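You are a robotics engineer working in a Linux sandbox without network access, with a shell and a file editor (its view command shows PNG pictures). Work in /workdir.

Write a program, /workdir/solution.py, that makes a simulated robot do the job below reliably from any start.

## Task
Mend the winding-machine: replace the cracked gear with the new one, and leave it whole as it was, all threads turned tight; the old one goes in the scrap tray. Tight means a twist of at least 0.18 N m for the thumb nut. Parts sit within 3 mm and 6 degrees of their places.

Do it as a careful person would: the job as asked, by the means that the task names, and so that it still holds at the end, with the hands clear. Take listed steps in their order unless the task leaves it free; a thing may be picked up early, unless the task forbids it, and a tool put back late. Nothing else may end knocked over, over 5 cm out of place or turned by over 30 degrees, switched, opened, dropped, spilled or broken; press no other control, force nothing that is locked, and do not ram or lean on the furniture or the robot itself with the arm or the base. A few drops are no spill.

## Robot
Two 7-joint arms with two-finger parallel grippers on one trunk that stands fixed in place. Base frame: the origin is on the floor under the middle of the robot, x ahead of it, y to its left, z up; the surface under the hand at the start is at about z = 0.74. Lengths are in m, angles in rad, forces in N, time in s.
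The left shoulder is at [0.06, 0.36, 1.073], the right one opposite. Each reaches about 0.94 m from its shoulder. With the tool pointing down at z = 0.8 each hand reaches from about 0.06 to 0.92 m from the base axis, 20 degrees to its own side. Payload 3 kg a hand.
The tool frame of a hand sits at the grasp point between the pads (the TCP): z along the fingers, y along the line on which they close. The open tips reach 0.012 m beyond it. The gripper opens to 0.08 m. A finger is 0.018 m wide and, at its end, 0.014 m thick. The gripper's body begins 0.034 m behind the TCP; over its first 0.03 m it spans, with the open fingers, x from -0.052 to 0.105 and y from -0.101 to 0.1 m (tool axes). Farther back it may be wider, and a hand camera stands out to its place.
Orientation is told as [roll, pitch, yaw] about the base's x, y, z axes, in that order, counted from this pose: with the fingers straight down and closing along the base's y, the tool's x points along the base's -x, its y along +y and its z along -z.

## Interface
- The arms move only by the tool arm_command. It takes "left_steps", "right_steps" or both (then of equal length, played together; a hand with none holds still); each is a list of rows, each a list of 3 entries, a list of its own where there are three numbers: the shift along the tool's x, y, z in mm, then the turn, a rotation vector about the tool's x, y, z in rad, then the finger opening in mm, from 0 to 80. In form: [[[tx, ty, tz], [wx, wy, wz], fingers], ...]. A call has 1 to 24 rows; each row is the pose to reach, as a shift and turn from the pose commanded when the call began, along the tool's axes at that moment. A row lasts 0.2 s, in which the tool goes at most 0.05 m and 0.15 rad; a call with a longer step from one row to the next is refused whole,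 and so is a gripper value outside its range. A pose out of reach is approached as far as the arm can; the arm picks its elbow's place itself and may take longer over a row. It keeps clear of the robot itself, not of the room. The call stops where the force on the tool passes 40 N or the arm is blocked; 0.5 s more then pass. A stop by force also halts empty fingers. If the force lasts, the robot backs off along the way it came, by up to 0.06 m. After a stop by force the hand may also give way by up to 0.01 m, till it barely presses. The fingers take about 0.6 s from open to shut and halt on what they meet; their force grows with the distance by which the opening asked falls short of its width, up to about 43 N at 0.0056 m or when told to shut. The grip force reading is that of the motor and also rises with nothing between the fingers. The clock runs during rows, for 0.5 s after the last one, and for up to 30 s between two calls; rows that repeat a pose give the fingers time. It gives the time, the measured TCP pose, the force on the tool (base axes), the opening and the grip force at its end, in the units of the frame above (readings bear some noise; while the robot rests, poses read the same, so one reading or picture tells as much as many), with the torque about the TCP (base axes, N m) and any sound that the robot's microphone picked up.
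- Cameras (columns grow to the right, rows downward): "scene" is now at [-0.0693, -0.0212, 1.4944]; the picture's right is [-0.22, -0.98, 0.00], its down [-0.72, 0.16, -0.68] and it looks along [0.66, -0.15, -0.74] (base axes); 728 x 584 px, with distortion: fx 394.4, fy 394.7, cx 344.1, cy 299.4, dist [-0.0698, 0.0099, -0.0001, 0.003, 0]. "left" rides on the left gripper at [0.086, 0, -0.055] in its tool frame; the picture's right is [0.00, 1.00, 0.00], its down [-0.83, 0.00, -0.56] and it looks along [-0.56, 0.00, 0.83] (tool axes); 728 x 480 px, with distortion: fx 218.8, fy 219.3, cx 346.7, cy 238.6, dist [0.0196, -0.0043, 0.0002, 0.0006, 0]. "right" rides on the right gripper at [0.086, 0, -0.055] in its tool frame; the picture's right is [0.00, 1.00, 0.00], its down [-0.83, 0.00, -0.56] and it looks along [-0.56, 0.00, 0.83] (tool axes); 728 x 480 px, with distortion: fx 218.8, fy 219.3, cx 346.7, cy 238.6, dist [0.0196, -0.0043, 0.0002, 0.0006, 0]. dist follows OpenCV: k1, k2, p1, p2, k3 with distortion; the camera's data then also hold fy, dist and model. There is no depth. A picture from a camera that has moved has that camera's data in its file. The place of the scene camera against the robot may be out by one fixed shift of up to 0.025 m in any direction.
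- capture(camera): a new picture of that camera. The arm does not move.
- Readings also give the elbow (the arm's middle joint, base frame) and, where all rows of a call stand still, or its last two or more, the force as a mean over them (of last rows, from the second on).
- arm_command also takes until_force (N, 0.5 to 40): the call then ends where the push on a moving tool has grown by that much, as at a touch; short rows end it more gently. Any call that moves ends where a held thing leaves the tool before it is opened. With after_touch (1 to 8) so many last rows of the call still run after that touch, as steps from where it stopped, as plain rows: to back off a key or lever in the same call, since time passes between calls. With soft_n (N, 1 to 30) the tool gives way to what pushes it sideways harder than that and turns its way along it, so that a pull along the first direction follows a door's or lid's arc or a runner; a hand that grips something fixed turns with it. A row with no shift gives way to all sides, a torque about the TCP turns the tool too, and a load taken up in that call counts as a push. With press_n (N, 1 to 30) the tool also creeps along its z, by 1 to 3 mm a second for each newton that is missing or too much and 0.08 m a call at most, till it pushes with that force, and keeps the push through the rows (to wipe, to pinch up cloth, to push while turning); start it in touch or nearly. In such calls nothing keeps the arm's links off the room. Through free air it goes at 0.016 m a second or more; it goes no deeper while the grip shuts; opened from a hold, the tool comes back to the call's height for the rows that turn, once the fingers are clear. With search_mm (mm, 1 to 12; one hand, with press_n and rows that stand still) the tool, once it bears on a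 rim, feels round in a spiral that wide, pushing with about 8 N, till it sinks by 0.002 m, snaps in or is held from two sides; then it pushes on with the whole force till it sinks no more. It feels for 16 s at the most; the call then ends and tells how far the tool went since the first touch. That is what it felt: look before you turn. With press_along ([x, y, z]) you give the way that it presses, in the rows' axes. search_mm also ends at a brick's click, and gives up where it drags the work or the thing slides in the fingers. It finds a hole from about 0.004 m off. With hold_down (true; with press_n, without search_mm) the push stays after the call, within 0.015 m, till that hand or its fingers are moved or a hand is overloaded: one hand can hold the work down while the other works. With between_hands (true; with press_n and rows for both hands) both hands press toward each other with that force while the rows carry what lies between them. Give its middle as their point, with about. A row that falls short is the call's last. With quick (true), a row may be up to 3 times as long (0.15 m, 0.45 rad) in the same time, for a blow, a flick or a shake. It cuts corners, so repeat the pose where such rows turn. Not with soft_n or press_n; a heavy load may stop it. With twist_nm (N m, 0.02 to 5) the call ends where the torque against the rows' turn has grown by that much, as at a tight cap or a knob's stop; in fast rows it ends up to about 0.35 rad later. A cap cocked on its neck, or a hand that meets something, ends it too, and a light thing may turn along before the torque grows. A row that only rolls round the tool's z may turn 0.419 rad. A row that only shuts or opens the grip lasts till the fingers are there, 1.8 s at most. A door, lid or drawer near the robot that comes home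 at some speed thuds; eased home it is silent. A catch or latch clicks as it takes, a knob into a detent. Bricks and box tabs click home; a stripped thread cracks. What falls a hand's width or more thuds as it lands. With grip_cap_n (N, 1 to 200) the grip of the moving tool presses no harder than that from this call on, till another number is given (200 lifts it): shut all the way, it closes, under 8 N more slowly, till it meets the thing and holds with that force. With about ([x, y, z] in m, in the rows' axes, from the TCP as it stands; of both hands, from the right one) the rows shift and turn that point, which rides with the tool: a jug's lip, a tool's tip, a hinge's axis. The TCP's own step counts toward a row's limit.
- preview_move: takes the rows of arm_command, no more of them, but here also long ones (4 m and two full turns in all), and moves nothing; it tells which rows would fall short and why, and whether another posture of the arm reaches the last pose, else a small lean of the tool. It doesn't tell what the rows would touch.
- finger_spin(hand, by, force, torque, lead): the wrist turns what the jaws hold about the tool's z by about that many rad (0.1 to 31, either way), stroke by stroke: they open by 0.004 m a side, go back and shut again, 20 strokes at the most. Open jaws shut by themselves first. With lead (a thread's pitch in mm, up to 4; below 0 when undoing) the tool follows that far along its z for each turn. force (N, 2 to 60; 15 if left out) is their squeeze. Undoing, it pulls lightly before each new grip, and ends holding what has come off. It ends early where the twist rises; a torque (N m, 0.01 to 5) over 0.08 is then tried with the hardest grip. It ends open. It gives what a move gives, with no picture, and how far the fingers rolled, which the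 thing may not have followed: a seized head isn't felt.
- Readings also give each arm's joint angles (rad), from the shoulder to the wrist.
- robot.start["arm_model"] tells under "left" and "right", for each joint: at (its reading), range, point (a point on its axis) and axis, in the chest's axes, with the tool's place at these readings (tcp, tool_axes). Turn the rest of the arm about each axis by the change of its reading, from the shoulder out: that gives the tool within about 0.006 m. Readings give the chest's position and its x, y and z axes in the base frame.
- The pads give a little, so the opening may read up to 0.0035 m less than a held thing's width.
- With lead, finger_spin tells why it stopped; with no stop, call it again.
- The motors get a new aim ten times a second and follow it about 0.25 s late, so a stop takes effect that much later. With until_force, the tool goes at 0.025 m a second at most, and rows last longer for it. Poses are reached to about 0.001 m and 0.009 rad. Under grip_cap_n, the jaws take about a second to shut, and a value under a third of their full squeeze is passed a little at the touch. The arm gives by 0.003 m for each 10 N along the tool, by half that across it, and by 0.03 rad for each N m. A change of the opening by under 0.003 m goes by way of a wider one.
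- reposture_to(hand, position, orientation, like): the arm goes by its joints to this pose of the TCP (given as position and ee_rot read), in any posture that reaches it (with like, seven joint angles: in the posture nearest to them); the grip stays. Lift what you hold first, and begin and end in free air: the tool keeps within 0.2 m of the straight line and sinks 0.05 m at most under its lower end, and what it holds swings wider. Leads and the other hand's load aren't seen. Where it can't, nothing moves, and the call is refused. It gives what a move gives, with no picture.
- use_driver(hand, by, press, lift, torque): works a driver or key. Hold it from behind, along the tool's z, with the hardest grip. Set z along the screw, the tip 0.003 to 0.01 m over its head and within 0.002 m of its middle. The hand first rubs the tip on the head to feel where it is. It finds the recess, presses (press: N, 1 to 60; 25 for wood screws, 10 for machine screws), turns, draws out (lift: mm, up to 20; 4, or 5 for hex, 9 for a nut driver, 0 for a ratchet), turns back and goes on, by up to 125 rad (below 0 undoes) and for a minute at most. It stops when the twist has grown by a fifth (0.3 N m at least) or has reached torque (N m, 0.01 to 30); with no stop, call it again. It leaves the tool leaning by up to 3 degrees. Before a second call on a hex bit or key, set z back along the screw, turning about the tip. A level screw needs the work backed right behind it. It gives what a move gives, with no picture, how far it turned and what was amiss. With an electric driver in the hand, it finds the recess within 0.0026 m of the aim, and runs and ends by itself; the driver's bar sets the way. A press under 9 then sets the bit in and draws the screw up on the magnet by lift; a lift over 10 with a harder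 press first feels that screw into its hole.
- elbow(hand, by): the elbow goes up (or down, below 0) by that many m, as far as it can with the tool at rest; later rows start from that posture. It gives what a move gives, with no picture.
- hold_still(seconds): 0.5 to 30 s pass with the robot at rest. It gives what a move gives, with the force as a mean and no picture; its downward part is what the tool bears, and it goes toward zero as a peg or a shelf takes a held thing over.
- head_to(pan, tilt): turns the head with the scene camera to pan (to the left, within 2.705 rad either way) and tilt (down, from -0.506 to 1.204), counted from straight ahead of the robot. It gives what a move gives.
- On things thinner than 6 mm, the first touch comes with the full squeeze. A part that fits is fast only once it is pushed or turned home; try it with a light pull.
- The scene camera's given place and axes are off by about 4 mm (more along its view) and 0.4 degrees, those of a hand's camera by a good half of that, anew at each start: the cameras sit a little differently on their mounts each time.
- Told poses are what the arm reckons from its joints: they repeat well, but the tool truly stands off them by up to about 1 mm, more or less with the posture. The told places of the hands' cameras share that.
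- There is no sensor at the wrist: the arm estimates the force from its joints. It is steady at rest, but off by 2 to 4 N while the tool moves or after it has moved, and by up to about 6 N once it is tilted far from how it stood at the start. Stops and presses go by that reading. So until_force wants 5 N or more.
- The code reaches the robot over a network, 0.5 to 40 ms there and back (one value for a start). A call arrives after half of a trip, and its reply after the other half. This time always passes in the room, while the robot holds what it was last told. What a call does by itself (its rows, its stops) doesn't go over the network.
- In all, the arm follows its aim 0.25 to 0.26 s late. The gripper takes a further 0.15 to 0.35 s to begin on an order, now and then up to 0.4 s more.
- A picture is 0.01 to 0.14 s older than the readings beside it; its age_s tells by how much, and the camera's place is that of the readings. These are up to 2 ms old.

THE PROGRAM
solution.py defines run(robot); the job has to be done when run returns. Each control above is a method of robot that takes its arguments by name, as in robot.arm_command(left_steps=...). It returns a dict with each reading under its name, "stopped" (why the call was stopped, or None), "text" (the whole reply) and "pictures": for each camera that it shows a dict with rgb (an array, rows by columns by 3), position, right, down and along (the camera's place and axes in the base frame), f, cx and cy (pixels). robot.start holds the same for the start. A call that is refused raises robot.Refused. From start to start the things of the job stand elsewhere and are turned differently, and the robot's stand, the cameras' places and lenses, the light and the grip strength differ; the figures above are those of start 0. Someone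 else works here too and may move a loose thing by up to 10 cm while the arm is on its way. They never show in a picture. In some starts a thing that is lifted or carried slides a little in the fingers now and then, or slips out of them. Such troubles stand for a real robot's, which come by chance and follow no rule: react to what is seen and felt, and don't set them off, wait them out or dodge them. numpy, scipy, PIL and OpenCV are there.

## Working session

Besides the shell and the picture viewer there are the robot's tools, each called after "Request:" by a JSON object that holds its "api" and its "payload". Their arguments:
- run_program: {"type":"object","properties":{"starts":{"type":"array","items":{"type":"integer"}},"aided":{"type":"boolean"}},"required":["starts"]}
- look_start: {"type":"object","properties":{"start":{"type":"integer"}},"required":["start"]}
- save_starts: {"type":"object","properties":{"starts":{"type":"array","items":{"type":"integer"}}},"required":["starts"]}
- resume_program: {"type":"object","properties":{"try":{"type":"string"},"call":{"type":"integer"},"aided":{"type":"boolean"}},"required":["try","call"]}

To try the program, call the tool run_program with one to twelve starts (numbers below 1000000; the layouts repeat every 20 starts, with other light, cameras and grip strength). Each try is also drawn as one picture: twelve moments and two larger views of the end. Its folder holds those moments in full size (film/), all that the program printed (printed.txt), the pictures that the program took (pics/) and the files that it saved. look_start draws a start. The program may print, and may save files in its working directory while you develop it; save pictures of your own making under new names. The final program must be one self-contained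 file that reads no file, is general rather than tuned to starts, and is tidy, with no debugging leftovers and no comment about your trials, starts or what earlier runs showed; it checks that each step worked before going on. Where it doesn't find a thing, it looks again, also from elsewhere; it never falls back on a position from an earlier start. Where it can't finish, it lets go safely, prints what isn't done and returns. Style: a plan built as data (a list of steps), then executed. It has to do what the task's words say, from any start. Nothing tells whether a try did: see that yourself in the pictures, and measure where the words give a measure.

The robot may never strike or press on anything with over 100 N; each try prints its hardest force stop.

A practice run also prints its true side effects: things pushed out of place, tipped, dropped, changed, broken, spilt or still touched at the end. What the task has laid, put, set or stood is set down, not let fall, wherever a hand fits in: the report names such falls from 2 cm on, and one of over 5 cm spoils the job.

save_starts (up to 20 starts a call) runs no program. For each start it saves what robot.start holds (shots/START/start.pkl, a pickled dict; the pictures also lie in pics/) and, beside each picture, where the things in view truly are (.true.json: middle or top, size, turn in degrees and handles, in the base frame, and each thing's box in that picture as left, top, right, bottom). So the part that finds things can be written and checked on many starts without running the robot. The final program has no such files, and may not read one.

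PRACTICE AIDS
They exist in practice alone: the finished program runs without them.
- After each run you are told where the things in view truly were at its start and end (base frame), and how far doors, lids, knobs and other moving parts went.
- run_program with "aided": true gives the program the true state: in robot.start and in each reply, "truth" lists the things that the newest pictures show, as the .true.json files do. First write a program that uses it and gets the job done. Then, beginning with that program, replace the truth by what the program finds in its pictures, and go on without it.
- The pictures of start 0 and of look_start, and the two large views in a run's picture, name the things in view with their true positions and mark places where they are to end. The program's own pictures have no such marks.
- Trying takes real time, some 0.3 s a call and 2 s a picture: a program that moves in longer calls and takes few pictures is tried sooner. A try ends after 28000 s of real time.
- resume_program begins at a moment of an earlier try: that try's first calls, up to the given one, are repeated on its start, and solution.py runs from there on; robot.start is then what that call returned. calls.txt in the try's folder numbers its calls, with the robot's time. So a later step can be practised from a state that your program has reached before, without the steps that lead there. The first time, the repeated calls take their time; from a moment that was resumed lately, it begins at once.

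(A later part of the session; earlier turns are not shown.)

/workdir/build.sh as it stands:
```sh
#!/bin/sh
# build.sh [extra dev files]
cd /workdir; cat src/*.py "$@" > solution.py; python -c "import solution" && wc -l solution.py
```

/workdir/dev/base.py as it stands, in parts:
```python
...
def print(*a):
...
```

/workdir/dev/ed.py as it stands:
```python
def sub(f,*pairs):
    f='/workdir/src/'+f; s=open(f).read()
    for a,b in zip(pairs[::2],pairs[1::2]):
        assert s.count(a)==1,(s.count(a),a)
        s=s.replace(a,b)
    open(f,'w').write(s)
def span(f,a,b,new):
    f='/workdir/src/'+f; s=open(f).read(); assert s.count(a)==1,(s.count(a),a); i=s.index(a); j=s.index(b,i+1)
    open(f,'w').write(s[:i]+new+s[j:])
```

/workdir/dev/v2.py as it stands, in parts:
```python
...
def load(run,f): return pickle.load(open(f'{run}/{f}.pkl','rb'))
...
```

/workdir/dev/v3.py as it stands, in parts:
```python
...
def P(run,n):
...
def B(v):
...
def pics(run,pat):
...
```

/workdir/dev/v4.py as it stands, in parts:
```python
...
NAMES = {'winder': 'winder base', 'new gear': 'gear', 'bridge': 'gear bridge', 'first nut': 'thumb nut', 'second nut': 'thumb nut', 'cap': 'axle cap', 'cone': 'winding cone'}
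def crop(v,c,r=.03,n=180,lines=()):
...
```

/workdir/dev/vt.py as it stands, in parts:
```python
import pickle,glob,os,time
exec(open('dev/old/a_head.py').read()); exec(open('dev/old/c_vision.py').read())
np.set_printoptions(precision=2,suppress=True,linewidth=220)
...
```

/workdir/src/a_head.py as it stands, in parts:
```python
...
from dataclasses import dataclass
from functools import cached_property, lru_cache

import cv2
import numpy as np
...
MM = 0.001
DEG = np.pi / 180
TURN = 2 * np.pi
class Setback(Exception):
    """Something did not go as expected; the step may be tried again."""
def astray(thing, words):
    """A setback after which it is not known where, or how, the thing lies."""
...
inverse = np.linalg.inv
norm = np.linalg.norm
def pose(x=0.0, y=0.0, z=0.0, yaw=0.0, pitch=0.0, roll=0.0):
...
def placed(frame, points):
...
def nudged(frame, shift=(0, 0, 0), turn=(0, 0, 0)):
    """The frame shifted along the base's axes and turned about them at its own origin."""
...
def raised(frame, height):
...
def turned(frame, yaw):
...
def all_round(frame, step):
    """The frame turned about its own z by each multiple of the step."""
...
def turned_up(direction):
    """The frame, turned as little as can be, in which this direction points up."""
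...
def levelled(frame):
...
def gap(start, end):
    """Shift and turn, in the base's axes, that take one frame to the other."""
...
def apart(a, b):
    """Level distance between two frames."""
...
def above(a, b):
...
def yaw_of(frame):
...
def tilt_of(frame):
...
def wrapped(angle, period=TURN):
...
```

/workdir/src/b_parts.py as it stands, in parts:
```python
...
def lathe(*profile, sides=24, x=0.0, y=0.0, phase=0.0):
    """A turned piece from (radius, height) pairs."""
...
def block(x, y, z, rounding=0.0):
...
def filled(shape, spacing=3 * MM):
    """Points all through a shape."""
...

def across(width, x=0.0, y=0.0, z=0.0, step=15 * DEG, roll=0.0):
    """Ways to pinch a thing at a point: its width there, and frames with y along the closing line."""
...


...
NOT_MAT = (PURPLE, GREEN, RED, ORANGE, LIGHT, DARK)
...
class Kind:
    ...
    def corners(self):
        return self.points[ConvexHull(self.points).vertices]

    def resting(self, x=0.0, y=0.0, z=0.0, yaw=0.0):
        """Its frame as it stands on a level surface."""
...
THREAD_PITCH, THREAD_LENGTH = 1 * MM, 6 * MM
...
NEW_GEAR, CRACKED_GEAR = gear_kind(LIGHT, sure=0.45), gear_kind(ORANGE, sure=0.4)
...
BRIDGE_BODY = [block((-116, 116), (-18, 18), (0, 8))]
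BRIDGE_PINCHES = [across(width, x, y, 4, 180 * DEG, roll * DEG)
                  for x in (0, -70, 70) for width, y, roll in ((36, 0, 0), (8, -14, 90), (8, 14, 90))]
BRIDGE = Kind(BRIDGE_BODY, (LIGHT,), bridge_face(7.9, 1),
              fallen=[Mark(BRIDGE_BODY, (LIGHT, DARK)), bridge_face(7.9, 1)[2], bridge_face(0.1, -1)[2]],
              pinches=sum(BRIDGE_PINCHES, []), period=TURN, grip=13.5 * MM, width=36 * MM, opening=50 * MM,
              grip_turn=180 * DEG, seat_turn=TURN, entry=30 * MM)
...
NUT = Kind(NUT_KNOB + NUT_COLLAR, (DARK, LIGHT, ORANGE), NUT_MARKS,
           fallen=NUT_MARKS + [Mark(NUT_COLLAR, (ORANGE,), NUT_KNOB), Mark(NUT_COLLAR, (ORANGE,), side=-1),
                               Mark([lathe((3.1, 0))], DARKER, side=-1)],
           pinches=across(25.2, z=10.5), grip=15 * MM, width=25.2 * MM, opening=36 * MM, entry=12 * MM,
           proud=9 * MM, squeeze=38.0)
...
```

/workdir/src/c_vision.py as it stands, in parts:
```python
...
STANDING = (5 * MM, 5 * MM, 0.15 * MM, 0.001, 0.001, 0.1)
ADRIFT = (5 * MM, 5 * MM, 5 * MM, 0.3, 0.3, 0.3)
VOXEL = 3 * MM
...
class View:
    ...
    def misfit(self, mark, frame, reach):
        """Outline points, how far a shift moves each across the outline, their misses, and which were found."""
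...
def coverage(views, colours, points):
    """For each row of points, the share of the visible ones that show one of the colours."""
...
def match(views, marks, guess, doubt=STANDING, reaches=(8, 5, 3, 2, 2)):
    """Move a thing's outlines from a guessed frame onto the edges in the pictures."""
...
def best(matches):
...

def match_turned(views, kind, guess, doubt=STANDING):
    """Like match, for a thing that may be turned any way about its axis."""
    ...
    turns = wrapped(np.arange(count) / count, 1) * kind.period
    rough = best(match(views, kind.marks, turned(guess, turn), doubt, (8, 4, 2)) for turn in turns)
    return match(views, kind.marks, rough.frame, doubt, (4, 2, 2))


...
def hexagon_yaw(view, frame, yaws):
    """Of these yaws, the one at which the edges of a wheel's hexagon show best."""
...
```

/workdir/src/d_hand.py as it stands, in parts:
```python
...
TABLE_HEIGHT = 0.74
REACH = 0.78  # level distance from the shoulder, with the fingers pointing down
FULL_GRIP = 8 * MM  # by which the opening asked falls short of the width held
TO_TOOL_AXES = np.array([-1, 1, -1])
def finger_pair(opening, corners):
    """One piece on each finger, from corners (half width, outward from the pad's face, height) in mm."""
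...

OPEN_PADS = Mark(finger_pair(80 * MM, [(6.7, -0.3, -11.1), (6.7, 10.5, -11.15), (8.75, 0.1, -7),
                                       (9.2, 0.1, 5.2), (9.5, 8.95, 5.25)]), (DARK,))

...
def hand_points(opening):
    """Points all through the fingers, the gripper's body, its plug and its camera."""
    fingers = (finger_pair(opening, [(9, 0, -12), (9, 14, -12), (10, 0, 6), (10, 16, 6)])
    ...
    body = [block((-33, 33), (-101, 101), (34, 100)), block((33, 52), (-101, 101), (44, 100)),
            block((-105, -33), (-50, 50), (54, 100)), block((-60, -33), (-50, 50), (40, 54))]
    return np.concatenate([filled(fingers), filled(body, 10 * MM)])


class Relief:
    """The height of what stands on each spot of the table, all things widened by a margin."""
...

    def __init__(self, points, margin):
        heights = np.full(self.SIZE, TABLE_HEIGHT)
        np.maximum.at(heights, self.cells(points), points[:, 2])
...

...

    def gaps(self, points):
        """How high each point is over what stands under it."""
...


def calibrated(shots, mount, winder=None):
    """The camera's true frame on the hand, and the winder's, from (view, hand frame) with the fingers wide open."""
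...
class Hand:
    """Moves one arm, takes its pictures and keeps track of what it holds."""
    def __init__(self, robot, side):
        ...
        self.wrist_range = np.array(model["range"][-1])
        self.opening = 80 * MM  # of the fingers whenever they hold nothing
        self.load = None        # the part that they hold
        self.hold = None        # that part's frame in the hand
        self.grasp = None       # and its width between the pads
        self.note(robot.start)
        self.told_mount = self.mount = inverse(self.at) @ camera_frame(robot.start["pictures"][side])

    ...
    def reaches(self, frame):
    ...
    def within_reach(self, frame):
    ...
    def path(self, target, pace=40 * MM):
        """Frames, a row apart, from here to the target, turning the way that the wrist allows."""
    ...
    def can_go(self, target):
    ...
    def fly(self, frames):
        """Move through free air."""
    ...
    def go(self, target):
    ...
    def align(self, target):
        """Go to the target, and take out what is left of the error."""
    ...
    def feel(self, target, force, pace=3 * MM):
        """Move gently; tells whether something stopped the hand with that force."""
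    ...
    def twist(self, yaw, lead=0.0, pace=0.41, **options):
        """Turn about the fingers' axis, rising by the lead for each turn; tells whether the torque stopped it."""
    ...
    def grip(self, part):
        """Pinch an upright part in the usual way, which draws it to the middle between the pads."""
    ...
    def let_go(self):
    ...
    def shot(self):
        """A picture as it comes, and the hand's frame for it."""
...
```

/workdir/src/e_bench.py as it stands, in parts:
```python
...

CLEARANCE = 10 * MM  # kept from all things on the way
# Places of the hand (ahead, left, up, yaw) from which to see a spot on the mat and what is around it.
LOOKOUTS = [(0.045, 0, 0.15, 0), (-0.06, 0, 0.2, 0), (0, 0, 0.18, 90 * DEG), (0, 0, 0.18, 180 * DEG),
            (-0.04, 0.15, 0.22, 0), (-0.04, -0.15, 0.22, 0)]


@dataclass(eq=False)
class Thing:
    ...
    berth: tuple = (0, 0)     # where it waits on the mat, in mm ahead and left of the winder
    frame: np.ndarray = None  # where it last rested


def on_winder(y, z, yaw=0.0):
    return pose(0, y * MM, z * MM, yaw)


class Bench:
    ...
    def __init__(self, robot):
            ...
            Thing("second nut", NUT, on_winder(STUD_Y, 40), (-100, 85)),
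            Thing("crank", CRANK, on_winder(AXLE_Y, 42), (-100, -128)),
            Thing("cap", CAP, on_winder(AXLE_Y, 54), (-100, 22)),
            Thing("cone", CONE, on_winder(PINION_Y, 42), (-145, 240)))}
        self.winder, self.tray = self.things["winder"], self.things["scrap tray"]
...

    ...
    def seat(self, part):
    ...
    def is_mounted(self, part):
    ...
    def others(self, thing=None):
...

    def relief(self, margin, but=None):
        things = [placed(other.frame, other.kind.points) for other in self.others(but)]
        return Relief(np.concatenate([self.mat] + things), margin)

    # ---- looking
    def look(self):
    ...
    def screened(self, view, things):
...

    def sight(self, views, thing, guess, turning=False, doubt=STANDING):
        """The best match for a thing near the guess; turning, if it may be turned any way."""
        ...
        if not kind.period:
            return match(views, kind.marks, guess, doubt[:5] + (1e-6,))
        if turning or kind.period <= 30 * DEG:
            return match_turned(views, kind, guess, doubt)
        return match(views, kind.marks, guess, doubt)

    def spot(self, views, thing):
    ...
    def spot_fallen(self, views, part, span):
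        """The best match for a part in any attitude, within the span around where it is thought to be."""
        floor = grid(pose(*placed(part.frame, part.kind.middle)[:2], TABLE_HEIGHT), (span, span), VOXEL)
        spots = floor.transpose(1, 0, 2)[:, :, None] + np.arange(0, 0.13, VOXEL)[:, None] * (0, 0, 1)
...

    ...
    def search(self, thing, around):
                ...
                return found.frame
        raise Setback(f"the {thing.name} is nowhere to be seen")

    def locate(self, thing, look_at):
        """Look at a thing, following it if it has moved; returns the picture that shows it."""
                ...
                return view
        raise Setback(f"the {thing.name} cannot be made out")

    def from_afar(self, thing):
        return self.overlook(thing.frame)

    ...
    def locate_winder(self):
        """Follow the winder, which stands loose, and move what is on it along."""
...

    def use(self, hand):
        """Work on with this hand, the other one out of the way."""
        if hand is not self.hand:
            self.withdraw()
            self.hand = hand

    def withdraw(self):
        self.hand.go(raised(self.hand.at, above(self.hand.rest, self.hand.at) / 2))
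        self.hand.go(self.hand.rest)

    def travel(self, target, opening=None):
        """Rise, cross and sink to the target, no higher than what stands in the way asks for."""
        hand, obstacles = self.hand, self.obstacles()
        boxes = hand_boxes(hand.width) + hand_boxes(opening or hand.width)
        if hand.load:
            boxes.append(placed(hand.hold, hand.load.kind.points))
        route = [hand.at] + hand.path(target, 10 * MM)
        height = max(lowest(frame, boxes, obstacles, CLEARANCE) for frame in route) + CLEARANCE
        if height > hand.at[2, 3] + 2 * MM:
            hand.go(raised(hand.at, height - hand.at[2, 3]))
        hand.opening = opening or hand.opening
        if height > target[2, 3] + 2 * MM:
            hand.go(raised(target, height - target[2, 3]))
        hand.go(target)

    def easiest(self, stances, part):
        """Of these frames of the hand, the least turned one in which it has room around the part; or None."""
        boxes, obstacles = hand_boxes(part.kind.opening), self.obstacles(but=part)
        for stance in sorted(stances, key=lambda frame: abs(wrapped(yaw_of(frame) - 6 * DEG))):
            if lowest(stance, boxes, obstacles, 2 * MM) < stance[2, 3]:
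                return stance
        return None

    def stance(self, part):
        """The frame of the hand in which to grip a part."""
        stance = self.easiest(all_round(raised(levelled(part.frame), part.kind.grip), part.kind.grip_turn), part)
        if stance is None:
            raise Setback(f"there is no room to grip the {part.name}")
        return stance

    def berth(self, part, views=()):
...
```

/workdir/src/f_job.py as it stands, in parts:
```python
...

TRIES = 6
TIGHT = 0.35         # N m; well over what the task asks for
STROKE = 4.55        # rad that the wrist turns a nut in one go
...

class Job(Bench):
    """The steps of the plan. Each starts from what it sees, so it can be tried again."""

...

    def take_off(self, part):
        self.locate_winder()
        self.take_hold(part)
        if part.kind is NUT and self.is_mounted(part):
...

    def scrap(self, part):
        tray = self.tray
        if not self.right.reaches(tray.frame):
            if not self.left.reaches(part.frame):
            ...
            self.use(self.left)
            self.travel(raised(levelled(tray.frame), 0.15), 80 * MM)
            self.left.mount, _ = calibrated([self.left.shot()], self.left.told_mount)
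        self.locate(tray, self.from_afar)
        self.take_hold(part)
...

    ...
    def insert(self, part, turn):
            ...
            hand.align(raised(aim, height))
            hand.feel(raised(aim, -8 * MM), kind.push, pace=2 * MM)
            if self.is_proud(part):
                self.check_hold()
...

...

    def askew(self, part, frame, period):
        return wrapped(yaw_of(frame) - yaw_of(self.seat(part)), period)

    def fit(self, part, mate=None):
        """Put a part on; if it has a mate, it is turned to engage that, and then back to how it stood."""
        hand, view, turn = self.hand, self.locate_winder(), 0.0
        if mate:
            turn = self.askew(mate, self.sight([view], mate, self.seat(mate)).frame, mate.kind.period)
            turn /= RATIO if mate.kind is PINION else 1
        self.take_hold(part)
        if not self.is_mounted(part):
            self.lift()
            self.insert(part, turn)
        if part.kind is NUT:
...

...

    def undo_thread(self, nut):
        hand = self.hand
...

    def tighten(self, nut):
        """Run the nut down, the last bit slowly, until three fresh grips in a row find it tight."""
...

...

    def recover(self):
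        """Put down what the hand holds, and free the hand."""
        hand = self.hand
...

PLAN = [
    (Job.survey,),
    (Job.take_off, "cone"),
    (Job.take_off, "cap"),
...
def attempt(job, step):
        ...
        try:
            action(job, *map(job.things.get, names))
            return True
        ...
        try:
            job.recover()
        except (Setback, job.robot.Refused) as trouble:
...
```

View /workdir/v/c.png

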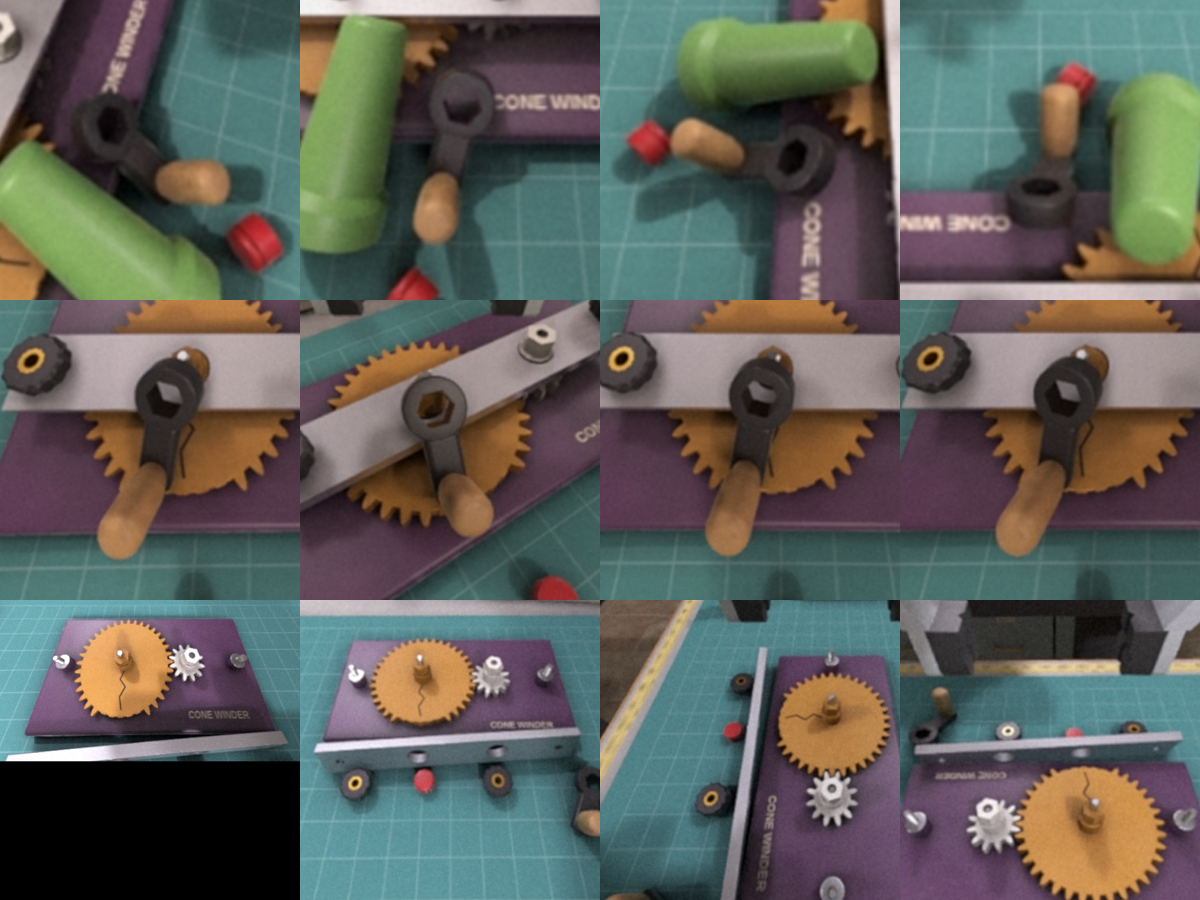

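```bash
cd /workdir && python - <<'E'
exec(open('dev/ed.py').read())
sub('a_head.py','from functools import cached_property, lru_cache\n','from functools import cached_property, lru_cache\nfrom itertools import product\n')
sub('d_hand.py','''    """Points all through the fingers, the gripper's body, its plug and its camera."""''','''    """Points all through the fingers, the gripper's body, its camera, its plug and the wrist."""''',
'''block((-60, -33), (-50, 50), (40, 54))]
    return np.concatenate([filled(fingers), filled(body, 10 * MM)])
''','''block((-60, -33), (-50, 50), (40, 54)),
            block((-45, 45), (-45, 45), (100, 260))]
    return np.concatenate([filled(fingers), filled(body, 10 * MM)])


@lru_cache
def hand_corners(opening):
    return hull_corners(hand_points(opening))


LEANS = np.array([pose(pitch=pitch * DEG, roll=roll * DEG)[2, :3]
                  for pitch in range(-60, 61, 3) for roll in range(-30, 31, 5)])


def way_down(kind, hold, opening):
    """The attitude in which a held part can be set down most nearly upright, and how awkward that is."""
    upright = (hold @ pose(pitch=-kind.lean))[:3, 2]
    ups = np.vstack([upright, LEANS])  # directions in the hand that might point up
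    foot = (ups @ placed(hold, kind.corners).T).min(1)
    clear = ((ups @ hand_corners(opening).T).min(1) > foot - 1.5 * MM) & (ups[:, 2] > 0.45)
    part_tilt, hand_tilt = np.arccos(np.clip([ups @ upright, ups[:, 2]], -1, 1)) / DEG
    costs = part_tilt + 0.005 * hand_tilt ** 2 + 0.4 * (ups @ placed(hold, kind.middle) - foot) / MM + 1000 * ~clear
    return pose(*-hold[:3, 3]), turned_up(ups[costs.argmin()]), costs.min()
''','heights = np.full(self.SIZE, TABLE_HEIGHT)','heights = np.full(self.SIZE, TABLE_HEIGHT, np.float32)')
sub('d_hand.py','''    return pose(*-hold[:3, 3]), turned_up(ups[costs.argmin()]), costs.min()
''','''    return ups[costs.argmin()], costs.min()
''','''"""The attitude in which a held part can be set down most nearly upright, and how awkward that is."""''','''"""What in the hand should point up to set its load down most nearly upright, and how awkward that is."""''',
'''np.vstack([upright, LEANS])  # directions in the hand that might point up''','np.vstack([upright, LEANS])')
sub('b_parts.py','return self.points[ConvexHull(self.points).vertices]','return hull_corners(np.concatenate(self.solid))','def across(','''def hull_corners(points):
    return points[ConvexHull(points).vertices]


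def across(''')

sub('e_bench.py','CLEARANCE = 10 * MM','CLEARANCE = 15 * MM','''            (-0.04, 0.15, 0.22, 0), (-0.04, -0.15, 0.22, 0)]
''','''            (-0.04, 0.15, 0.22, 0), (-0.04, -0.15, 0.22, 0)]
# Searches for a fallen part: how far left of where it was lost, from what height, and how widely.
SWEEPS = [(0, 0.095, 0.14), (0, 0.18, 0.55), (-0.25, 0.18, 0.55), (0.25, 0.18, 0.55)]
''','''    frame: np.ndarray = None  # where it last rested
''','''    frame: np.ndarray = None  # where it last rested
    astray: bool = False      # whether it may lie elsewhere, or not upright

    @property
    def centre(self):
        return pose(*placed(self.frame, self.kind.middle))
''','(-100, -128)','(-100, 140)','(-145, 240)','(-135, -165)',
'''    def relief(self, margin, but=None):
        things = [placed(other.frame, other.kind.points) for other in self.others(but)]
        return Relief(np.concatenate([self.mat] + things), margin)
''','''    def askew(self, part, frame, period):
        return wrapped(yaw_of(frame) - yaw_of(self.seat(part)), period)

    def relief(self, margin, but=None):
        """The mat, the things on it, and a slope behind it that covers whatever stands there."""
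        behind = self.mat + (np.ptp(self.mat[:, 0]) + 20 * MM, 0, 0)
        behind[:, 2] += 1.4 * (behind[:, 0] - behind[:, 0].min())
        things = [placed(other.frame, other.kind.points) for other in self.others(but)]
        return Relief(np.concatenate([self.mat, behind] + things), margin)
''','pose(*placed(part.frame, part.kind.middle)[:2], TABLE_HEIGHT), (span, span), VOXEL)','pose(*part.centre[:2, 3], TABLE_HEIGHT), [span + np.ptp(part.kind.corners)] * 2, VOXEL)',
'''    def from_afar(self''','''    def look_round(self, part, height):
        """Pictures, from four sides, of where a part is thought to be."""
        self.use(self.left if self.left.reaches(part.frame) and not self.right.reaches(part.frame) else self.right)
        hand, views = self.hand, []
        level = max(self.winder.frame[2, 3] + height, placed(part.frame, part.kind.corners)[:, 2].max() + 40 * MM)
        for yaw in yaw_of(hand.at) + hand.yaw_room.mean() + np.array([-120, -40, 40, 120]) * DEG:
            eye = hand.within_reach(pose(*part.centre[:2, 3], level, yaw) @ pose(-30 * MM))
            self.travel(self.cleared(eye, WIDE_OPEN), WIDE_OPEN)
            views.append(self.look())
        return views

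    def trace(self, part):
        """Go after a part that may lie anywhere, anyhow, until it shows plainly; returns those pictures and the match."""
        last = part.frame
        for left, *sweep in SWEEPS:
            part.frame = nudged(last, (0, left, 0))
            for height, span in (sweep, SWEEPS[0][1:]):
                views, aim = self.look_round(part, height), part.centre
                found = self.spot_fallen(views, part, span)
                part.frame = found.frame
                if found.share > part.kind.sure - 0.05 and apart(aim, part.centre) < 30 * MM:
                    return views, found
        part.frame = last
        raise Setback(f"the {part.name} is nowhere to be seen")

    def from_afar(self''',
'''        raise Setback(f"the {thing.name} is nowhere to be seen")''','''        raise astray(thing, "is not seen standing on the mat")''',
'''        raise Setback(f"the {thing.name} cannot be made out")''','''        raise astray(thing, "cannot be made out")''')
s=open('src/e_bench.py').read()
s=s[:s.index('    def use(self')]+'''    def use(self, hand):
        """Work on with this hand, the other one out of the way."""
        if hand is not self.hand:
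            self.withdraw()
            self.hand = hand
        if hand.mount is hand.told_mount:
            self.travel(pose(*raised(self.tray.frame, 0.15)[:3, 3]), WIDE_OPEN)
            hand.mount, _ = calibrated([hand.shot()], hand.told_mount)

    def withdraw(self):
        self.hand.go(raised(self.hand.at, above(self.hand.rest, self.hand.at) / 2))
        self.hand.go(self.hand.rest)

    def least_heights(self, frames, opening=None):
        """How high the hand must be, in each of these frames, to keep itself and its load clear of all things."""
        hand, relief = self.hand, self.relief(CLEARANCE)
        points = [hand_points(round(width, 3)) for width in {hand.width, opening or hand.width}]
        points = np.concatenate(points + ([placed(hand.hold, hand.load.kind.points)] if hand.load else []))
        return np.array([frame[2, 3] - relief.gaps(placed(frame, points)).min() + CLEARANCE for frame in frames])

    def cleared(self, frame, opening=None):
        return raised(frame, max(0, self.least_heights([frame], opening)[0] - frame[2, 3]))

    def travel(self, target, opening=None):
        """Rise, cross and sink to the target; a load is carried low, close over what stands in the way."""
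        hand = self.hand
        route = [hand.at] + hand.path(target, CLEARANCE)
        rows = np.arange(len(route))
        slopes = np.maximum(abs(rows - rows[:, None]) - 1, 0) * (CLEARANCE if hand.load else 0)
        heights = (self.least_heights(route, opening) - slopes).max(1)
        route = [raised(frame, max(0, height - frame[2, 3])) for frame, height in zip(route, heights)]
        if above(route[0], hand.at) > 3 * MM:
            hand.go(route[0])
        hand.opening = opening or hand.opening
        hand.fly(route[1:] if hand.load else hand.path(route[-1]))
        if above(route[-1], target) > 3 * MM:
            hand.go(target)

    def roomy(self, stances, opening, relief):
        """Those of these frames of the hand in which it has room, and to which the arm can go."""
        return (stance for stance in stances
                if relief.gaps(placed(stance, hand_points(opening))).min() > 0.5 * MM and self.hand.can_go(stance))

    def easiest(self, stances, part, turn=0.0):
        """Of these frames of the hand, the least turned one in which it has room around the part."""
        for stance in self.roomy(least_turned(stances, turn), part.kind.opening, self.relief(2 * MM, but=part)):
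            return stance
        raise astray(part, "leaves no room for the hand")

    def stance(self, part):
        """The frame of the hand in which to grip a part, so that the wrist will be at ease over its seat."""
        stances = all_round(raised(levelled(part.frame), part.kind.grip), part.kind.grip_turn)
        return self.easiest(stances, part, self.askew(part, part.frame, part.kind.seat_turn))

    def berth(self, views=()):
        """The frame of the hand in which to set its load down: on free mat, as near its berth as can be."""
        hand, part = self.hand, self.hand.load
        kind, margin, step = part.kind, 8 * MM, part.kind.seat_turn
        attitude = kind.resting()
        if part.astray:
            attitude, margin, step = turned_up(way_down(kind, hand.hold, hand.opening)[0]) @ hand.hold, 20 * MM, 30 * DEG
            attitude = nudged(attitude, (*-attitude[:2, 3], -placed(attitude, kind.corners)[:, 2].min()))
        ways = [spin @ attitude for spin in all_round(pose(yaw=-self.askew(part, attitude, TURN)), step)]
        ways = least_turned([way @ inverse(hand.hold) for way in ways])
        shadows = [placed(way @ hand.hold, kind.points[::3]) * (1, 1, 0) for way in ways]
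        wide, tight = self.relief(margin), self.relief(margin / 4)
        wanted = self.winder.frame[:2, 3] + np.multiply(part.berth, MM)
        spots = self.mat[np.argsort(norm(self.mat[:, :2] - wanted, axis=1))][::3]
        for spot, (way, shadow) in product(spots, zip(ways, shadows)):
            if not hand.reaches(nudged(way, spot)) or wide.gaps(shadow + spot).min() < -MM:
                continue
            around = np.concatenate([shadow + spot + shift for shift in lathe((10, 0), sides=4)])
            if tight.gaps(around).max() > 5 * MM or views and coverage(views, NOT_MAT, around[None])[0] > 0.1:
                continue
            for stance in self.roomy([nudged(way, spot)], hand.opening, tight):
                return stance
        raise Setback(f"there is no room for the {part.name}")
'''
open('src/e_bench.py','w').write(s)
E
```

```text
(no output)
```

```bash
cd /workdir && python - <<'E'
exec(open('dev/ed.py').read())
s=open('src/e_bench.py').read()
s=s[:s.index('    def berth(self')]+'''    def ways_down(self):
        """Frames of the hand in which its load would rest on the origin, the handiest first."""
        hand, part = self.hand, self.hand.load
        kind, attitude, step = part.kind, part.kind.resting(), part.kind.seat_turn
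        if part.astray:
            attitude, step = turned_up(way_down(kind, hand.hold, hand.opening)[0]) @ hand.hold, 30 * DEG
            attitude = nudged(attitude, (*-attitude[:2, 3], 2.5 * MM - placed(attitude, kind.corners)[:, 2].min()))
        yaws = np.array(sorted(wrapped(np.arange(0, TURN, step)), key=abs)) - self.askew(part, attitude, TURN)
        ways = [pose(yaw=yaw) @ attitude @ inverse(hand.hold) for yaw in yaws]
        return ways[:7] if kind.seat_turn == TURN else least_turned(ways)

    def berth(self, views=()):
        """The frame of the hand in which to set its load down: on free mat, as near its berth as can be."""
        hand, part = self.hand, self.hand.load
        margin = (20 if part.astray else 8) * MM
        wide, tight, bare = self.relief(margin), self.relief(margin / 4), Relief(self.mat, 6 * MM)
        wanted = self.winder.frame[:2, 3] + np.multiply(part.berth, MM)
        spots = self.mat[np.argsort(norm(self.mat[:, :2] - wanted, axis=1))][::3]
        for spot, way in product(spots, self.ways_down()):
            shadow = placed(way @ hand.hold, part.kind.points[::3]) * (1, 1, 0) + spot
            if wide.gaps(shadow).min() < -MM or not hand.reaches(nudged(way, spot)):
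                continue
            around = np.concatenate([shadow + shift for shift in lathe((10, 0), sides=4)])
            if bare.gaps(around).max() > MM or (views and coverage(views, NOT_MAT, around[None])[0] > 0.1):
                continue
            for stance in self.roomy([nudged(way, spot)], hand.opening, tight):
                return stance
        raise Setback(f"there is no room for the {part.name}")
'''
open('src/e_bench.py','w').write(s)
sub('d_hand.py','FULL_GRIP = ','WIDE_OPEN = 80 * MM\nFULL_GRIP = ','''finger_pair(80 * MM, [(6.7, -0.3, -11.1), (6.7, 10.5, -11.15), (8.75, 0.1, -7),
                                       (9.2''','''finger_pair(WIDE_OPEN, [(6.7, -0.3, -11.1), (6.7, 10.5, -11.15), (8.75, 0.1, -7),
                                         (9.2''',
'''        self.opening = 80 * MM  # of the fingers whenever they hold nothing
        self.load = None        # the part that they hold
        self.hold = None        # that part's frame in the hand
        self.grasp = None       # and its width between the pads
''','''        self.opening = WIDE_OPEN  # of the fingers whenever they hold nothing
        self.load = None          # the part that they hold
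        self.hold = None          # that part's frame in the hand
        self.grasp = None         # and its width between the pads
''','''class Relief:''','''def pinch_options(kind, frame):
    """Ways to pick up a part in this frame, as (frame of the hand, width, hold, opening); the handiest first."""
    options = []
    for (width, pinch), levelling in product(kind.pinches, (0, 1)):
        line = (frame @ pinch)[:3, 1]
        slant = levelling * np.clip(np.arcsin(np.clip(line[2], -1, 1)), -20 * DEG, 20 * DEG)
        axis = np.cross((0, 0, 1), line)
        jaws = nudged(frame @ pinch, turn=axis / (norm(axis) + 1e-9) * slant)
        lever = norm(pinch[:3, 3] - kind.middle)
        for pitch in np.arange(0, TURN, 6 * DEG):
            tilt = tilt_of(jaws @ pose(pitch=pitch)) / DEG
            for back, slack in product((3, 7, 10), (8, 14)) if tilt < 55 else ():
                offset, opening = pose(pitch=pitch) @ pose(z=back * MM), round(width + slack * MM, 3)
                hold = inverse(pinch @ offset)
                cost = (way_down(kind, hold, opening)[1] + 0.005 * tilt ** 2 + 0.12 * back ** 2 - 3 * slack
                        + 0.5 * abs(slant) / DEG + 0.4 * lever / MM)
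                options.append((cost, jaws @ offset, width, hold, opening))
    return [option[1:] for option in sorted(options, key=lambda option: option[0])]


def least_turned(stances, turn=0.0):
    return sorted(stances, key=lambda frame: abs(wrapped(yaw_of(frame) - turn - 6 * DEG)))


class Relief:''')

span('f_job.py','class Job(Bench):','    def take_off(self','''class Handling(Bench):
    """Picks parts up and sets them down, and stands up those that have fallen."""

    def take_hold(self, part):
        hand = self.hand
        view = self.locate(part, self.from_close_by)
        if part.kind in (NEW_GEAR, CRACKED_GEAR) and not self.is_mounted(part):
            yaws = yaw_of(part.frame) + np.arange(6) * part.kind.period
            part.frame = pose(*part.frame[:3, 3], hexagon_yaw(view, part.frame, yaws))
        if part.kind is BRIDGE and not self.is_mounted(part):
            part.frame = best(self.sight([view], part, way) for way in all_round(part.frame, 180 * DEG)).frame
        stance = self.stance(part)
        hand.align(raised(stance, above(hand.at, stance)))
        if hand.feel(stance, 12, pace=5 * MM):
            raise astray(part, "is not clear for the fingers")
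        hand.align(stance)
        hand.grip(part)

    def lift(self):
        """Draw the load straight up until it is clear of what is under it."""
        hand, part = self.hand, self.hand.load
        if hand.feel(self.cleared(hand.at), part.kind.push, pace=4 * MM):
            raise Setback(f"the {part.name} does not come free")

    def set_down(self, stance):
        hand, part = self.hand, self.hand.load
        self.travel(raised(stance, CLEARANCE))
        if not hand.feel(raised(stance, -10 * MM), 6, pace=1.5 * MM):
            raise Setback(f"nothing bears the {part.name}")
        rest = stance @ hand.hold
        hand.let_go()
        part.frame = rest
        self.clear_off(part)

    def clear_off(self, part):
        self.hand.go(raised(self.hand.at, part.kind.height - part.kind.grip + 28 * MM))

    def put_aside(self):
        self.travel(raised(self.berth(), CLEARANCE + 3 * MM))
        self.set_down(self.berth([self.screened(self.look(), self.others())]))

    def stands_ready(self, part, views, found, yaw):
        """Whether a part that was found stands upright, with room to grip it; if so, its frame is set to that."""
        kind, seat = part.kind, self.seat(part)
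        frame = kind.resting(yaw=yaw + (wrapped(yaw_of(part.frame) - yaw, kind.period) if kind.period else 0))
        frame = nudged(frame, part.centre[:3, 3] - placed(frame, kind.middle))
        if apart(frame, seat) < 4 * MM:
            frame = nudged(frame, gap(frame, seat)[0] * (1, 1, above(frame, seat) < 3 * MM))
        else:
            frame = raised(frame, -self.relief(2 * MM, but=part).gaps(placed(frame, kind.points)).min())
        upright, fallen = match(views, kind.fallen, frame, STANDING if kind.period else UNTURNED), part.frame
        if upright.weight < found.weight - 0.15:
            return False
        try:
            part.frame = upright.frame
            self.stance(part)
        except Setback:
            part.frame = fallen
            return False
        return True

    def pick_up_as_it_lies(self, part):
        hand, relief = self.hand, self.relief(2 * MM)
        for stance, width, hold, opening in pinch_options(part.kind, part.frame):
            if list(self.roomy([stance], opening, relief)):
                break
        else:
            raise Setback(f"the {part.name} lies where the fingers cannot get at it")
        over = self.cleared(stance, opening)
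        self.travel(over, opening)
        hand.align(over)
        if not hand.feel(stance, 8):
            hand.align(stance)
        elif above(hand.at, stance) > 3 * MM:
            raise Setback(f"the {part.name} is not clear for the fingers")
        hand.pinch(part, width, hold)
        self.lift()

    def retrieve(self, part):
        """Find a part that has gone astray and stand it on the mat, a quarter turn at a time if need be."""
        for _ in range(5):
            last = part.frame
            views, found = self.trace(part)
            if part.kind is BRIDGE:  # its faces look alike: it has turned no more than it must, and away from the winder
                outward = gap(self.winder.frame, part.frame)[0] * (1, 1, 0)
                up = outward / (norm(outward) + 20 * MM) + (0, 0, 1)
                ways = [way @ flip for way in all_round(part.frame, 180 * DEG) for flip in (pose(), BRIDGE_FLIP)]
                part.frame = max(ways, key=lambda way: way[:3, 2] @ up + way[:3, 0] @ last[:3, 0])
            if self.stands_ready(part, views, found, yaw_of(last)):
                part.astray = False
                return
            views = [self.screened(view, self.others()) for view in views]
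            self.pick_up_as_it_lies(part)
            self.set_down(self.berth(views))
            self.straighten()
        raise Setback(f"the {part.name} will not stand")

    def straighten(self):
        self.travel(self.cleared(levelled(raised(self.hand.at, 30 * MM))))

    def round_up(self):
        for part in self.things.values():
            if part.astray and part.kind.pinches:
                self.retrieve(part)
                self.use(self.right)

    def free_hand(self):
        """Put down what the hand holds, and draw it back."""
        hand = self.hand
        try:
            if hand.load:
                self.lift()
                self.put_aside()
        except (Setback, self.robot.Refused):
            if hand.load:
                hand.feel(raised(hand.at, -0.15), 6)
        hand.let_go()
        self.straighten()


class Job(Handling):
    """The steps of the plan. Each starts from what it sees, so it can be tried again."""

''')
sub('f_job.py','''            self.travel(raised(levelled(tray.frame), 0.15), 80 * MM)
            self.left.mount, _ = calibrated([self.left.shot()], self.left.told_mount)
''','','''    def askew(self, part, frame, period):
        return wrapped(yaw_of(frame) - yaw_of(self.seat(part)), period)

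''','','''        if not self.is_mounted(part):
            self.lift()
''','''        if part.kind is not NUT or not self.is_mounted(part) or self.is_loose(part):
            self.lift()
''','kind.push, pace=2 * MM)\n            if self.is_proud','kind.push, pace=1.5 * MM)\n            if self.is_proud',
'''            action(job, *map''','''            if names:
                job.round_up()
            action(job, *map''','job.recover()','job.free_hand()','TRIES = 6','TRIES = 8')
span('f_job.py','    def undo_thread','    def tighten','''    def is_loose(self, nut):
        """Try the nut in the fingers with a light pull."""
        low = self.hand.at
        caught = self.hand.feel(raised(low, 6 * MM), nut.kind.push, pace=2 * MM)
        if caught:
            self.hand.go(low)
        return not caught

    def undo_thread(self, nut):
        engaged = THREAD_LENGTH - above(nut.frame, self.seat(nut))
        for stroke in range(1, 16):
            self.regrip(nut, STROKE)
            self.hand.twist(STROKE, THREAD_PITCH)
            if stroke * STROKE / TURN * THREAD_PITCH > engaged and self.is_loose(nut):
                return
        raise Setback(f"the {nut.name} does not come off")

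''')
span('f_job.py','\n    def recover(self','\n\nPLAN = [','')
sub('c_vision.py','ADRIFT =','UNTURNED = STANDING[:5] + (1e-6,)\nADRIFT =')
sub('b_parts.py','BRIDGE_PINCHES =','BRIDGE_FLIP = pose(z=8 * MM, roll=180 * DEG)\nBRIDGE_PINCHES =')
sub('e_bench.py','turning=False, doubt=STANDING):','turning=False):','doubt[:5] + (1e-6,))','UNTURNED)','match_turned(views, kind, guess, doubt)','match_turned(views, kind, guess)','match(views, kind.marks, guess, doubt)\n','match(views, kind.marks, guess)\n')
sub('c_vision.py','def match_turned(views, kind, guess, doubt=STANDING):','def match_turned(views, kind, guess):','turned(guess, turn), doubt, (8, 4, 2))','turned(guess, turn), reaches=(8, 4, 2))','rough.frame, doubt, (4, 2, 2))','rough.frame, reaches=(4, 2, 2))')
E
./build.sh; grep -h -B3 -A2 'passed 40\|over 40\|40 N' runs/013_*/log.txt | cut -c1-250 | head -24
```

```text
1520 solution.py
 323.6      . r 2 [ 0.4 -0.8 43.8] -0.00 0  -> [ 363.7 -150.5  794.2] [-0.1  0.1 90.1] w35.4 g37 f [ 0.1  0.4 -2. ] tz 0.13 q7 -0.616  
 323.6      PIC 29 right
 324.4      . r 1 [ 0.1  0.7 17.5] 0.00 0  -> [ 362.7 -150.5  776.7] [ 0.4  0.  90.2] w35.4 g37 f [-1.2  1.1 -1.6] tz 0.15 q7 -0.546  
 326.4      . r 9 [ 0.1 -0.5 20. ] 0.00 0 {'until_force': 6} -> [ 363.4 -150.9  765.5] [ 0.3  0.  90.1] w35.4 g37 f [-0.7  0.1 -2.1] tz 0.04 q7 -0.496 stopped in row 8 (right hand): the force on the tool passed its limit at 40 N (the readings are fro
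 327.4      . r 1 [-0. -0.  0.] 0.00 50.0  -> [ 363.4 -151.   765.5] [ 0.3  0.  90.1] w50.6 g0 f [-0.3  0.4 -0.3] tz 0.02 q7 -0.496  
 328.1      . r 1 [ -0.    0.1 -22.5] 0.00 50.0  -> [ 363.4 -150.6  788. ] [ 0.3  0.  90. ] w50.6 g0 f [-0.8  0.  -1.1] tz -0.04 q7 -0.595  
--
 665.8      . r 2 [-0.7  0.7 41.9] 0.00 0  -> [ 363.6 -149.8  795. ] [ 0.1  0.2 89.7] w35.6 g41 f [ 0.2 -0.3  0. ] tz 0.13 q7 -0.447  
 665.8      PIC 65 right
 666.6      . r 1 [ 0.9  0.5 18.2] -0.01 0  -> [ 362.3 -150.6  777.7] [ 0.1  0.1 90.2] w35.6 g41 f [0.9 0.4 0.3] tz 0.27 q7 -0.344  
 668.7      . r 9 [ 0.1 -0.8 20.9] 0.00 0 {'until_force': 6} -> [ 362.8 -151.7  763.3] [ 0.3  0.4 90.2] w35.6 g41 f [ 0.3 -1.1  0.2] tz 0.08 q7 -0.272 stopped in row 8 (right hand): the force on the tool passed its limit at 40 N (the readings are fro
 669.8      . r 1 [-0. -0. -0.] -0.00 50.0  -> [ 362.9 -151.7  763.5] [ 0.2  0.4 90.2] w49.6 g0 f [-0.2 -0.8  2. ] tz 0.05 q7 -0.271  
 670.5      . r 1 [  0.2   0.1 -22.5] -0.00 50.0  -> [ 363.6 -151.4  786.2] [ 0.3  0.4 90.1] w49.6 g0 f [-0.4 -0.8 -1. ] tz -0.02 q7 -0.407  
```

```bash
cd /workdir && python - <<'E'
exec(open('dev/ed.py').read())
sub('f_job.py','''            if names:
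                job.round_up()
''','','''    def take_off(self, part):
''','''    def take_off(self, part):
        self.round_up()
''','''        tray = self.tray
''','''        self.round_up()
        tray = self.tray
''','''        hand, view, turn = self.hand, self.locate_winder(), 0.0
''','''        self.round_up()
        hand, view, turn = self.hand, self.locate_winder(), 0.0
''')
E
./build.sh; cat > dev/t18.py <<'E'
exec(open('dev/v4.py').read())
import time,sys,os
Hand.can_go=lambda s,t: not -135<yaw_of(t)/DEG<-70
def trial(r,ns,name,span,centre=None):
    V=[P(r,n) for n in ns]; b=B(V[0]); part=b.things[name]
    T=[t for v in V for t in v.p['truth'] if t['name']==NAMES.get(name,name) and 'centre' in t]
    if not T or T[-1]['centre'][2]<.7: return
    mid=np.mean([v.p['at'][:3,3] for v in V],0) if centre is None else centre
    t=min(T[::-1],key=lambda t:round(norm(np.array(t['centre'])[:2]-mid[:2]),1) if 'nut' in name else 0)
    part.frame=pose(*mid); m=b.spot_fallen(V,part,span); part.frame=m.frame; part.astray=True
    ok=b.stands_ready(part,V,m,0); s='%s %s tilt %.0f/%d sh %.2f stands %s'%(r[4:],name,tilt_of(m.frame)/DEG,t['tilt'],m.share,ok)
    if ok: s+=' z %.1f'%(above(part.frame,b.winder.frame)*1000)
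    else:
        t0=time.time(); rel=b.relief(2*MM)
        for k,(st,w,hold,op) in enumerate(pinch_options(part.kind,part.frame)):
            if list(b.roomy([st],op,rel)): break
        else: print(s,'NO PINCH'); return
        up,c=way_down(part.kind,hold,op); h=b.hand; h.load,h.hold,h.opening,h.grasp=part,hold,op,w
        e=b.berth(); E=lambda f:np.round(Rotation.from_matrix(f[:3,:3]).as_euler('xyz')/DEG).astype(int)
        s+=' #%d w%.0f o%.0f tcp%s pick%s place%s resid %.0f at %s %.0fs'%(k,w*1000,op*1000,np.round(inverse(hold)[:3,3]*1000).astype(int),E(st),E(e),tilt_of(e@hold)/DEG,np.round((e@hold-b.winder.frame)[:3,3]*1000).astype(int),time.time()-t0)
    print(s,flush=True)
if 'real' in sys.argv:
    trial('013_start26',[28,29,30,31,32,33],'second nut',.14,[.537,.036,.76])
    trial('013_start32',[36,37,38,39,40],'bridge',.14,[.52,-.15,.76])
    trial('013_start34',[40,41,42,43],'cracked gear',.14,[.71,.15,.76])
for name in sys.argv[1:]:
    for d in sorted(glob.glob('runs/014_*')):
        r=os.path.basename(d); ns=pics(r,'X near %s'%name)
        if len(ns)==4: trial(r,ns,name,.14)
E
(timeout 550 python dev/t18.py cone crank > /tmp/a.txt 2>&1 & timeout 550 python dev/t18.py real cap; wait; cat /tmp/a.txt)
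```

```text
1521 solution.py
start26 second nut tilt 97/90 sh 0.79 stands False #97 w25 o39 tcp[-5  3 15] pick[ 1 43 98] place[  0 -36   1] resid 18 at [-106   87    4] 1s
start32 bridge tilt 75/105 sh 0.83 stands False #272 w8 o22 tcp[  0 -24   4] pick[ 0  0 93] place[30  0 90] resid 60 at [-174   -5   18] 0s
start34 cracked gear tilt 13/12 sh 0.62 stands False #0 w15 o29 tcp[ 0  0 36] pick[ 0  7 90] place[ 0 -6 31] resid 0 at [-137  342    3] 3s
start0 cap tilt 98/90 sh 0.95 stands False #35 w17 o31 tcp[ 0  9 11] pick[  0 -38  12] place[  0  51 150] resid 9 at [-98  23   4] 0s
start1 cap tilt 47/48 sh 0.92 stands False #2903 w17 o31 tcp[ 0 -9 10] pick[  -2   23 -160] place[  0  51 150] resid 15 at [-99  23   5] 1s
start14 cap tilt 90/90 sh 0.98 stands False #29 w17 o31 tcp[-7 -4 12] pick[ -5 -36  54] place[  0  48 150] resid 6 at [-98  23   3] 0s
start19 cap tilt 93/90 sh 0.70 stands False NO PINCH
start3 cap tilt 13/90 sh 0.58 stands True z -0.0
start5 cap tilt 88/90 sh 0.98 stands False #1345 w17 o31 tcp[7 2 5] pick[-2 -8  1] place[  0 -33   7] resid 63 at [-102   19   10] 1s
start6 cap tilt 1/0 sh 0.91 stands True z -0.0
start7 cap tilt 91/90 sh 0.82 stands False #1943 w17 o31 tcp[ 4 -8  1] pick[   0   29 -171] place[  0  54 145] resid 66 at [-103   19   11] 1s
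start8 cap tilt 1/0 sh 0.91 stands False #494 w17 o31 tcp[ 2  1 16] pick[  -1   11 -157] place[   0   12 -135] resid 0 at [-98  23   2] 1s
start9 cap tilt 95/90 sh 0.78 stands False #1351 w17 o31 tcp[ 6 -3  3] pick[  0  19 179] place[  0  54 164] resid 60 at [-102   19   10] 1s
start0 cone tilt 99/98 sh 0.94 stands False #24 w33 o47 tcp[-1 -2 33] pick[   6  -33 -146] place[ 0 60  0] resid 6 at [-135 -165    5] 1s
start1 cone tilt 122/122 sh 0.90 stands False #38 w33 o47 tcp[-6 -3 34] pick[   7   50 -176] place[  0 -48  -2] resid 24 at [-134 -165   11] 1s
start14 cone tilt 63/63 sh 0.92 stands False #1153 w33 o47 tcp[-8 -2 37] pick[-10  -2 171] place[ 0 60 15] resid 0 at [-135 -165    3] 1s
start3 cone tilt 97/98 sh 0.88 stands False #4 w33 o47 tcp[-1 -3 34] pick[ -9 -37  -9] place[ 0 60 15] resid 0 at [-134 -165    3] 1s
start6 cone tilt 98/98 sh 0.89 stands False #4 w33 o47 tcp[-3  1 34] pick[ -6 -38   7] place[ 0 60 15] resid 0 at [-134 -165    3] 1s
start7 cone tilt 73/73 sh 0.92 stands False #352 w33 o47 tcp[-2  1 33] pick[ -10   -6 -178] place[ 0 60  0] resid 6 at [-134 -165    5] 1s
start8 cone tilt 95/94 sh 0.92 stands False #22 w33 o47 tcp[-2 -1 34] pick[   0  -35 -169] place[ 0 60 30] resid 0 at [-135 -165    3] 1s
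start0 crank tilt 4/4 sh 0.83 stands False #0 w16 o30 tcp[-34   0  31] pick[  0   2 -29] place[  0   2 -30] resid 4 at [-102  139    3] 1s
start1 crank tilt 4/4 sh 0.81 stands False #0 w16 o30 tcp[-34   0  31] pick[  0   2 -29] place[  0   2 -30] resid 4 at [-99 139   3] 1s
start14 crank tilt 35/36 sh 0.72 stands False #0 w16 o30 tcp[-34   0  31] pick[  0 -17   1] place[ -1  14 -15] resid 4 at [-98 139   3] 1s
start19 crank tilt 90/93 sh 0.79 stands False #143 w16 o30 tcp[-33   6  35] pick[   0   48 -141] place[   5  -41 -169] resid 4 at [-102  139    3] 1s
start3 crank tilt 3/4 sh 0.90 stands True z 1.1
start5 crank tilt 96/97 sh 0.75 stands False NO PINCH
start6 crank tilt 4/4 sh 0.81 stands False #0 w16 o30 tcp[-34   0  31] pick[  0   2 -20] place[  0   2 -30] resid 4 at [-99 139   3] 1s
start7 crank tilt 89/93 sh 0.73 stands False #868 w16 o30 tcp[-37   9  31] pick[ -9 -17 119] place[-10  60  66] resid 13 at [-99 139   6] 1s
start8 crank tilt 91/93 sh 0.81 stands False #373 w16 o30 tcp[-32  -8  33] pick[ 0 31  2] place[  0 -45  75] resid 15 at [-102  139    6] 1s
start9 crank tilt 4/4 sh 0.92 stands True z 0.9
```

```bash
cd /workdir && cat > dev/t17.py <<'E'
exec(open('dev/v4.py').read())
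rows=[]
Hand.can_go=lambda s,t: True
for r,name,R in (('014_start3','cap',.035),('014_start19','cap',.035),('014_start5','crank',.06),('014_start0','crank',.06),('014_start1','crank',.06),('014_start6','crank',.06)):
    V=[P(r,n) for n in pics(r,'X near '+name)]; t=[t for v in V for t in v.p['truth'] if t['name']==NAMES.get(name,name) and 'centre' in t][-1]
    b=B(V[0]); part=b.things[name]; part.frame=pose(*t['centre']); m=b.spot_fallen(V,part,.14); k=part.kind
    if t['tilt']<6:
        u=match(V,k.fallen,k.resting(*m.frame[:2,3],b.winder.frame[2,3],yaw_of(m.frame))); print(r,m.weight,u.weight,m.share,u.share,np.round(Rotation.from_matrix(m.frame[:3,:3]).as_euler('xyz')/DEG,1),above(m.frame,u.frame))
    rows.append(np.hstack([crop(v,t['centre'],R,180,[v.misfit(k,m.frame,2)[0] for k in part.kind.fallen]) for v in V]))
cv2.imwrite('v/c.png',np.vstack([np.hstack(rows[i:i+2]) for i in (0,2,4)]))
E
python dev/t17.py
```

```text
014_start0 1.2819712759258128 1.2730676328502413 0.8273237586419376 0.8243558776167471 [ -0.3  -4.4 -29.2] -5.5207393905520874e-05
014_start1 1.2415963659961062 1.2171958964338057 0.8138654553320355 0.8057319654779352 [ -0.3  -4.3 -28.7] 0.0004436762671367056
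014_start6 1.2147763470337263 1.2275556072231262 0.8049254490112422 0.8091852024077087 [ -0.1  -4.  -19.6] -7.0717774444784e-05
```

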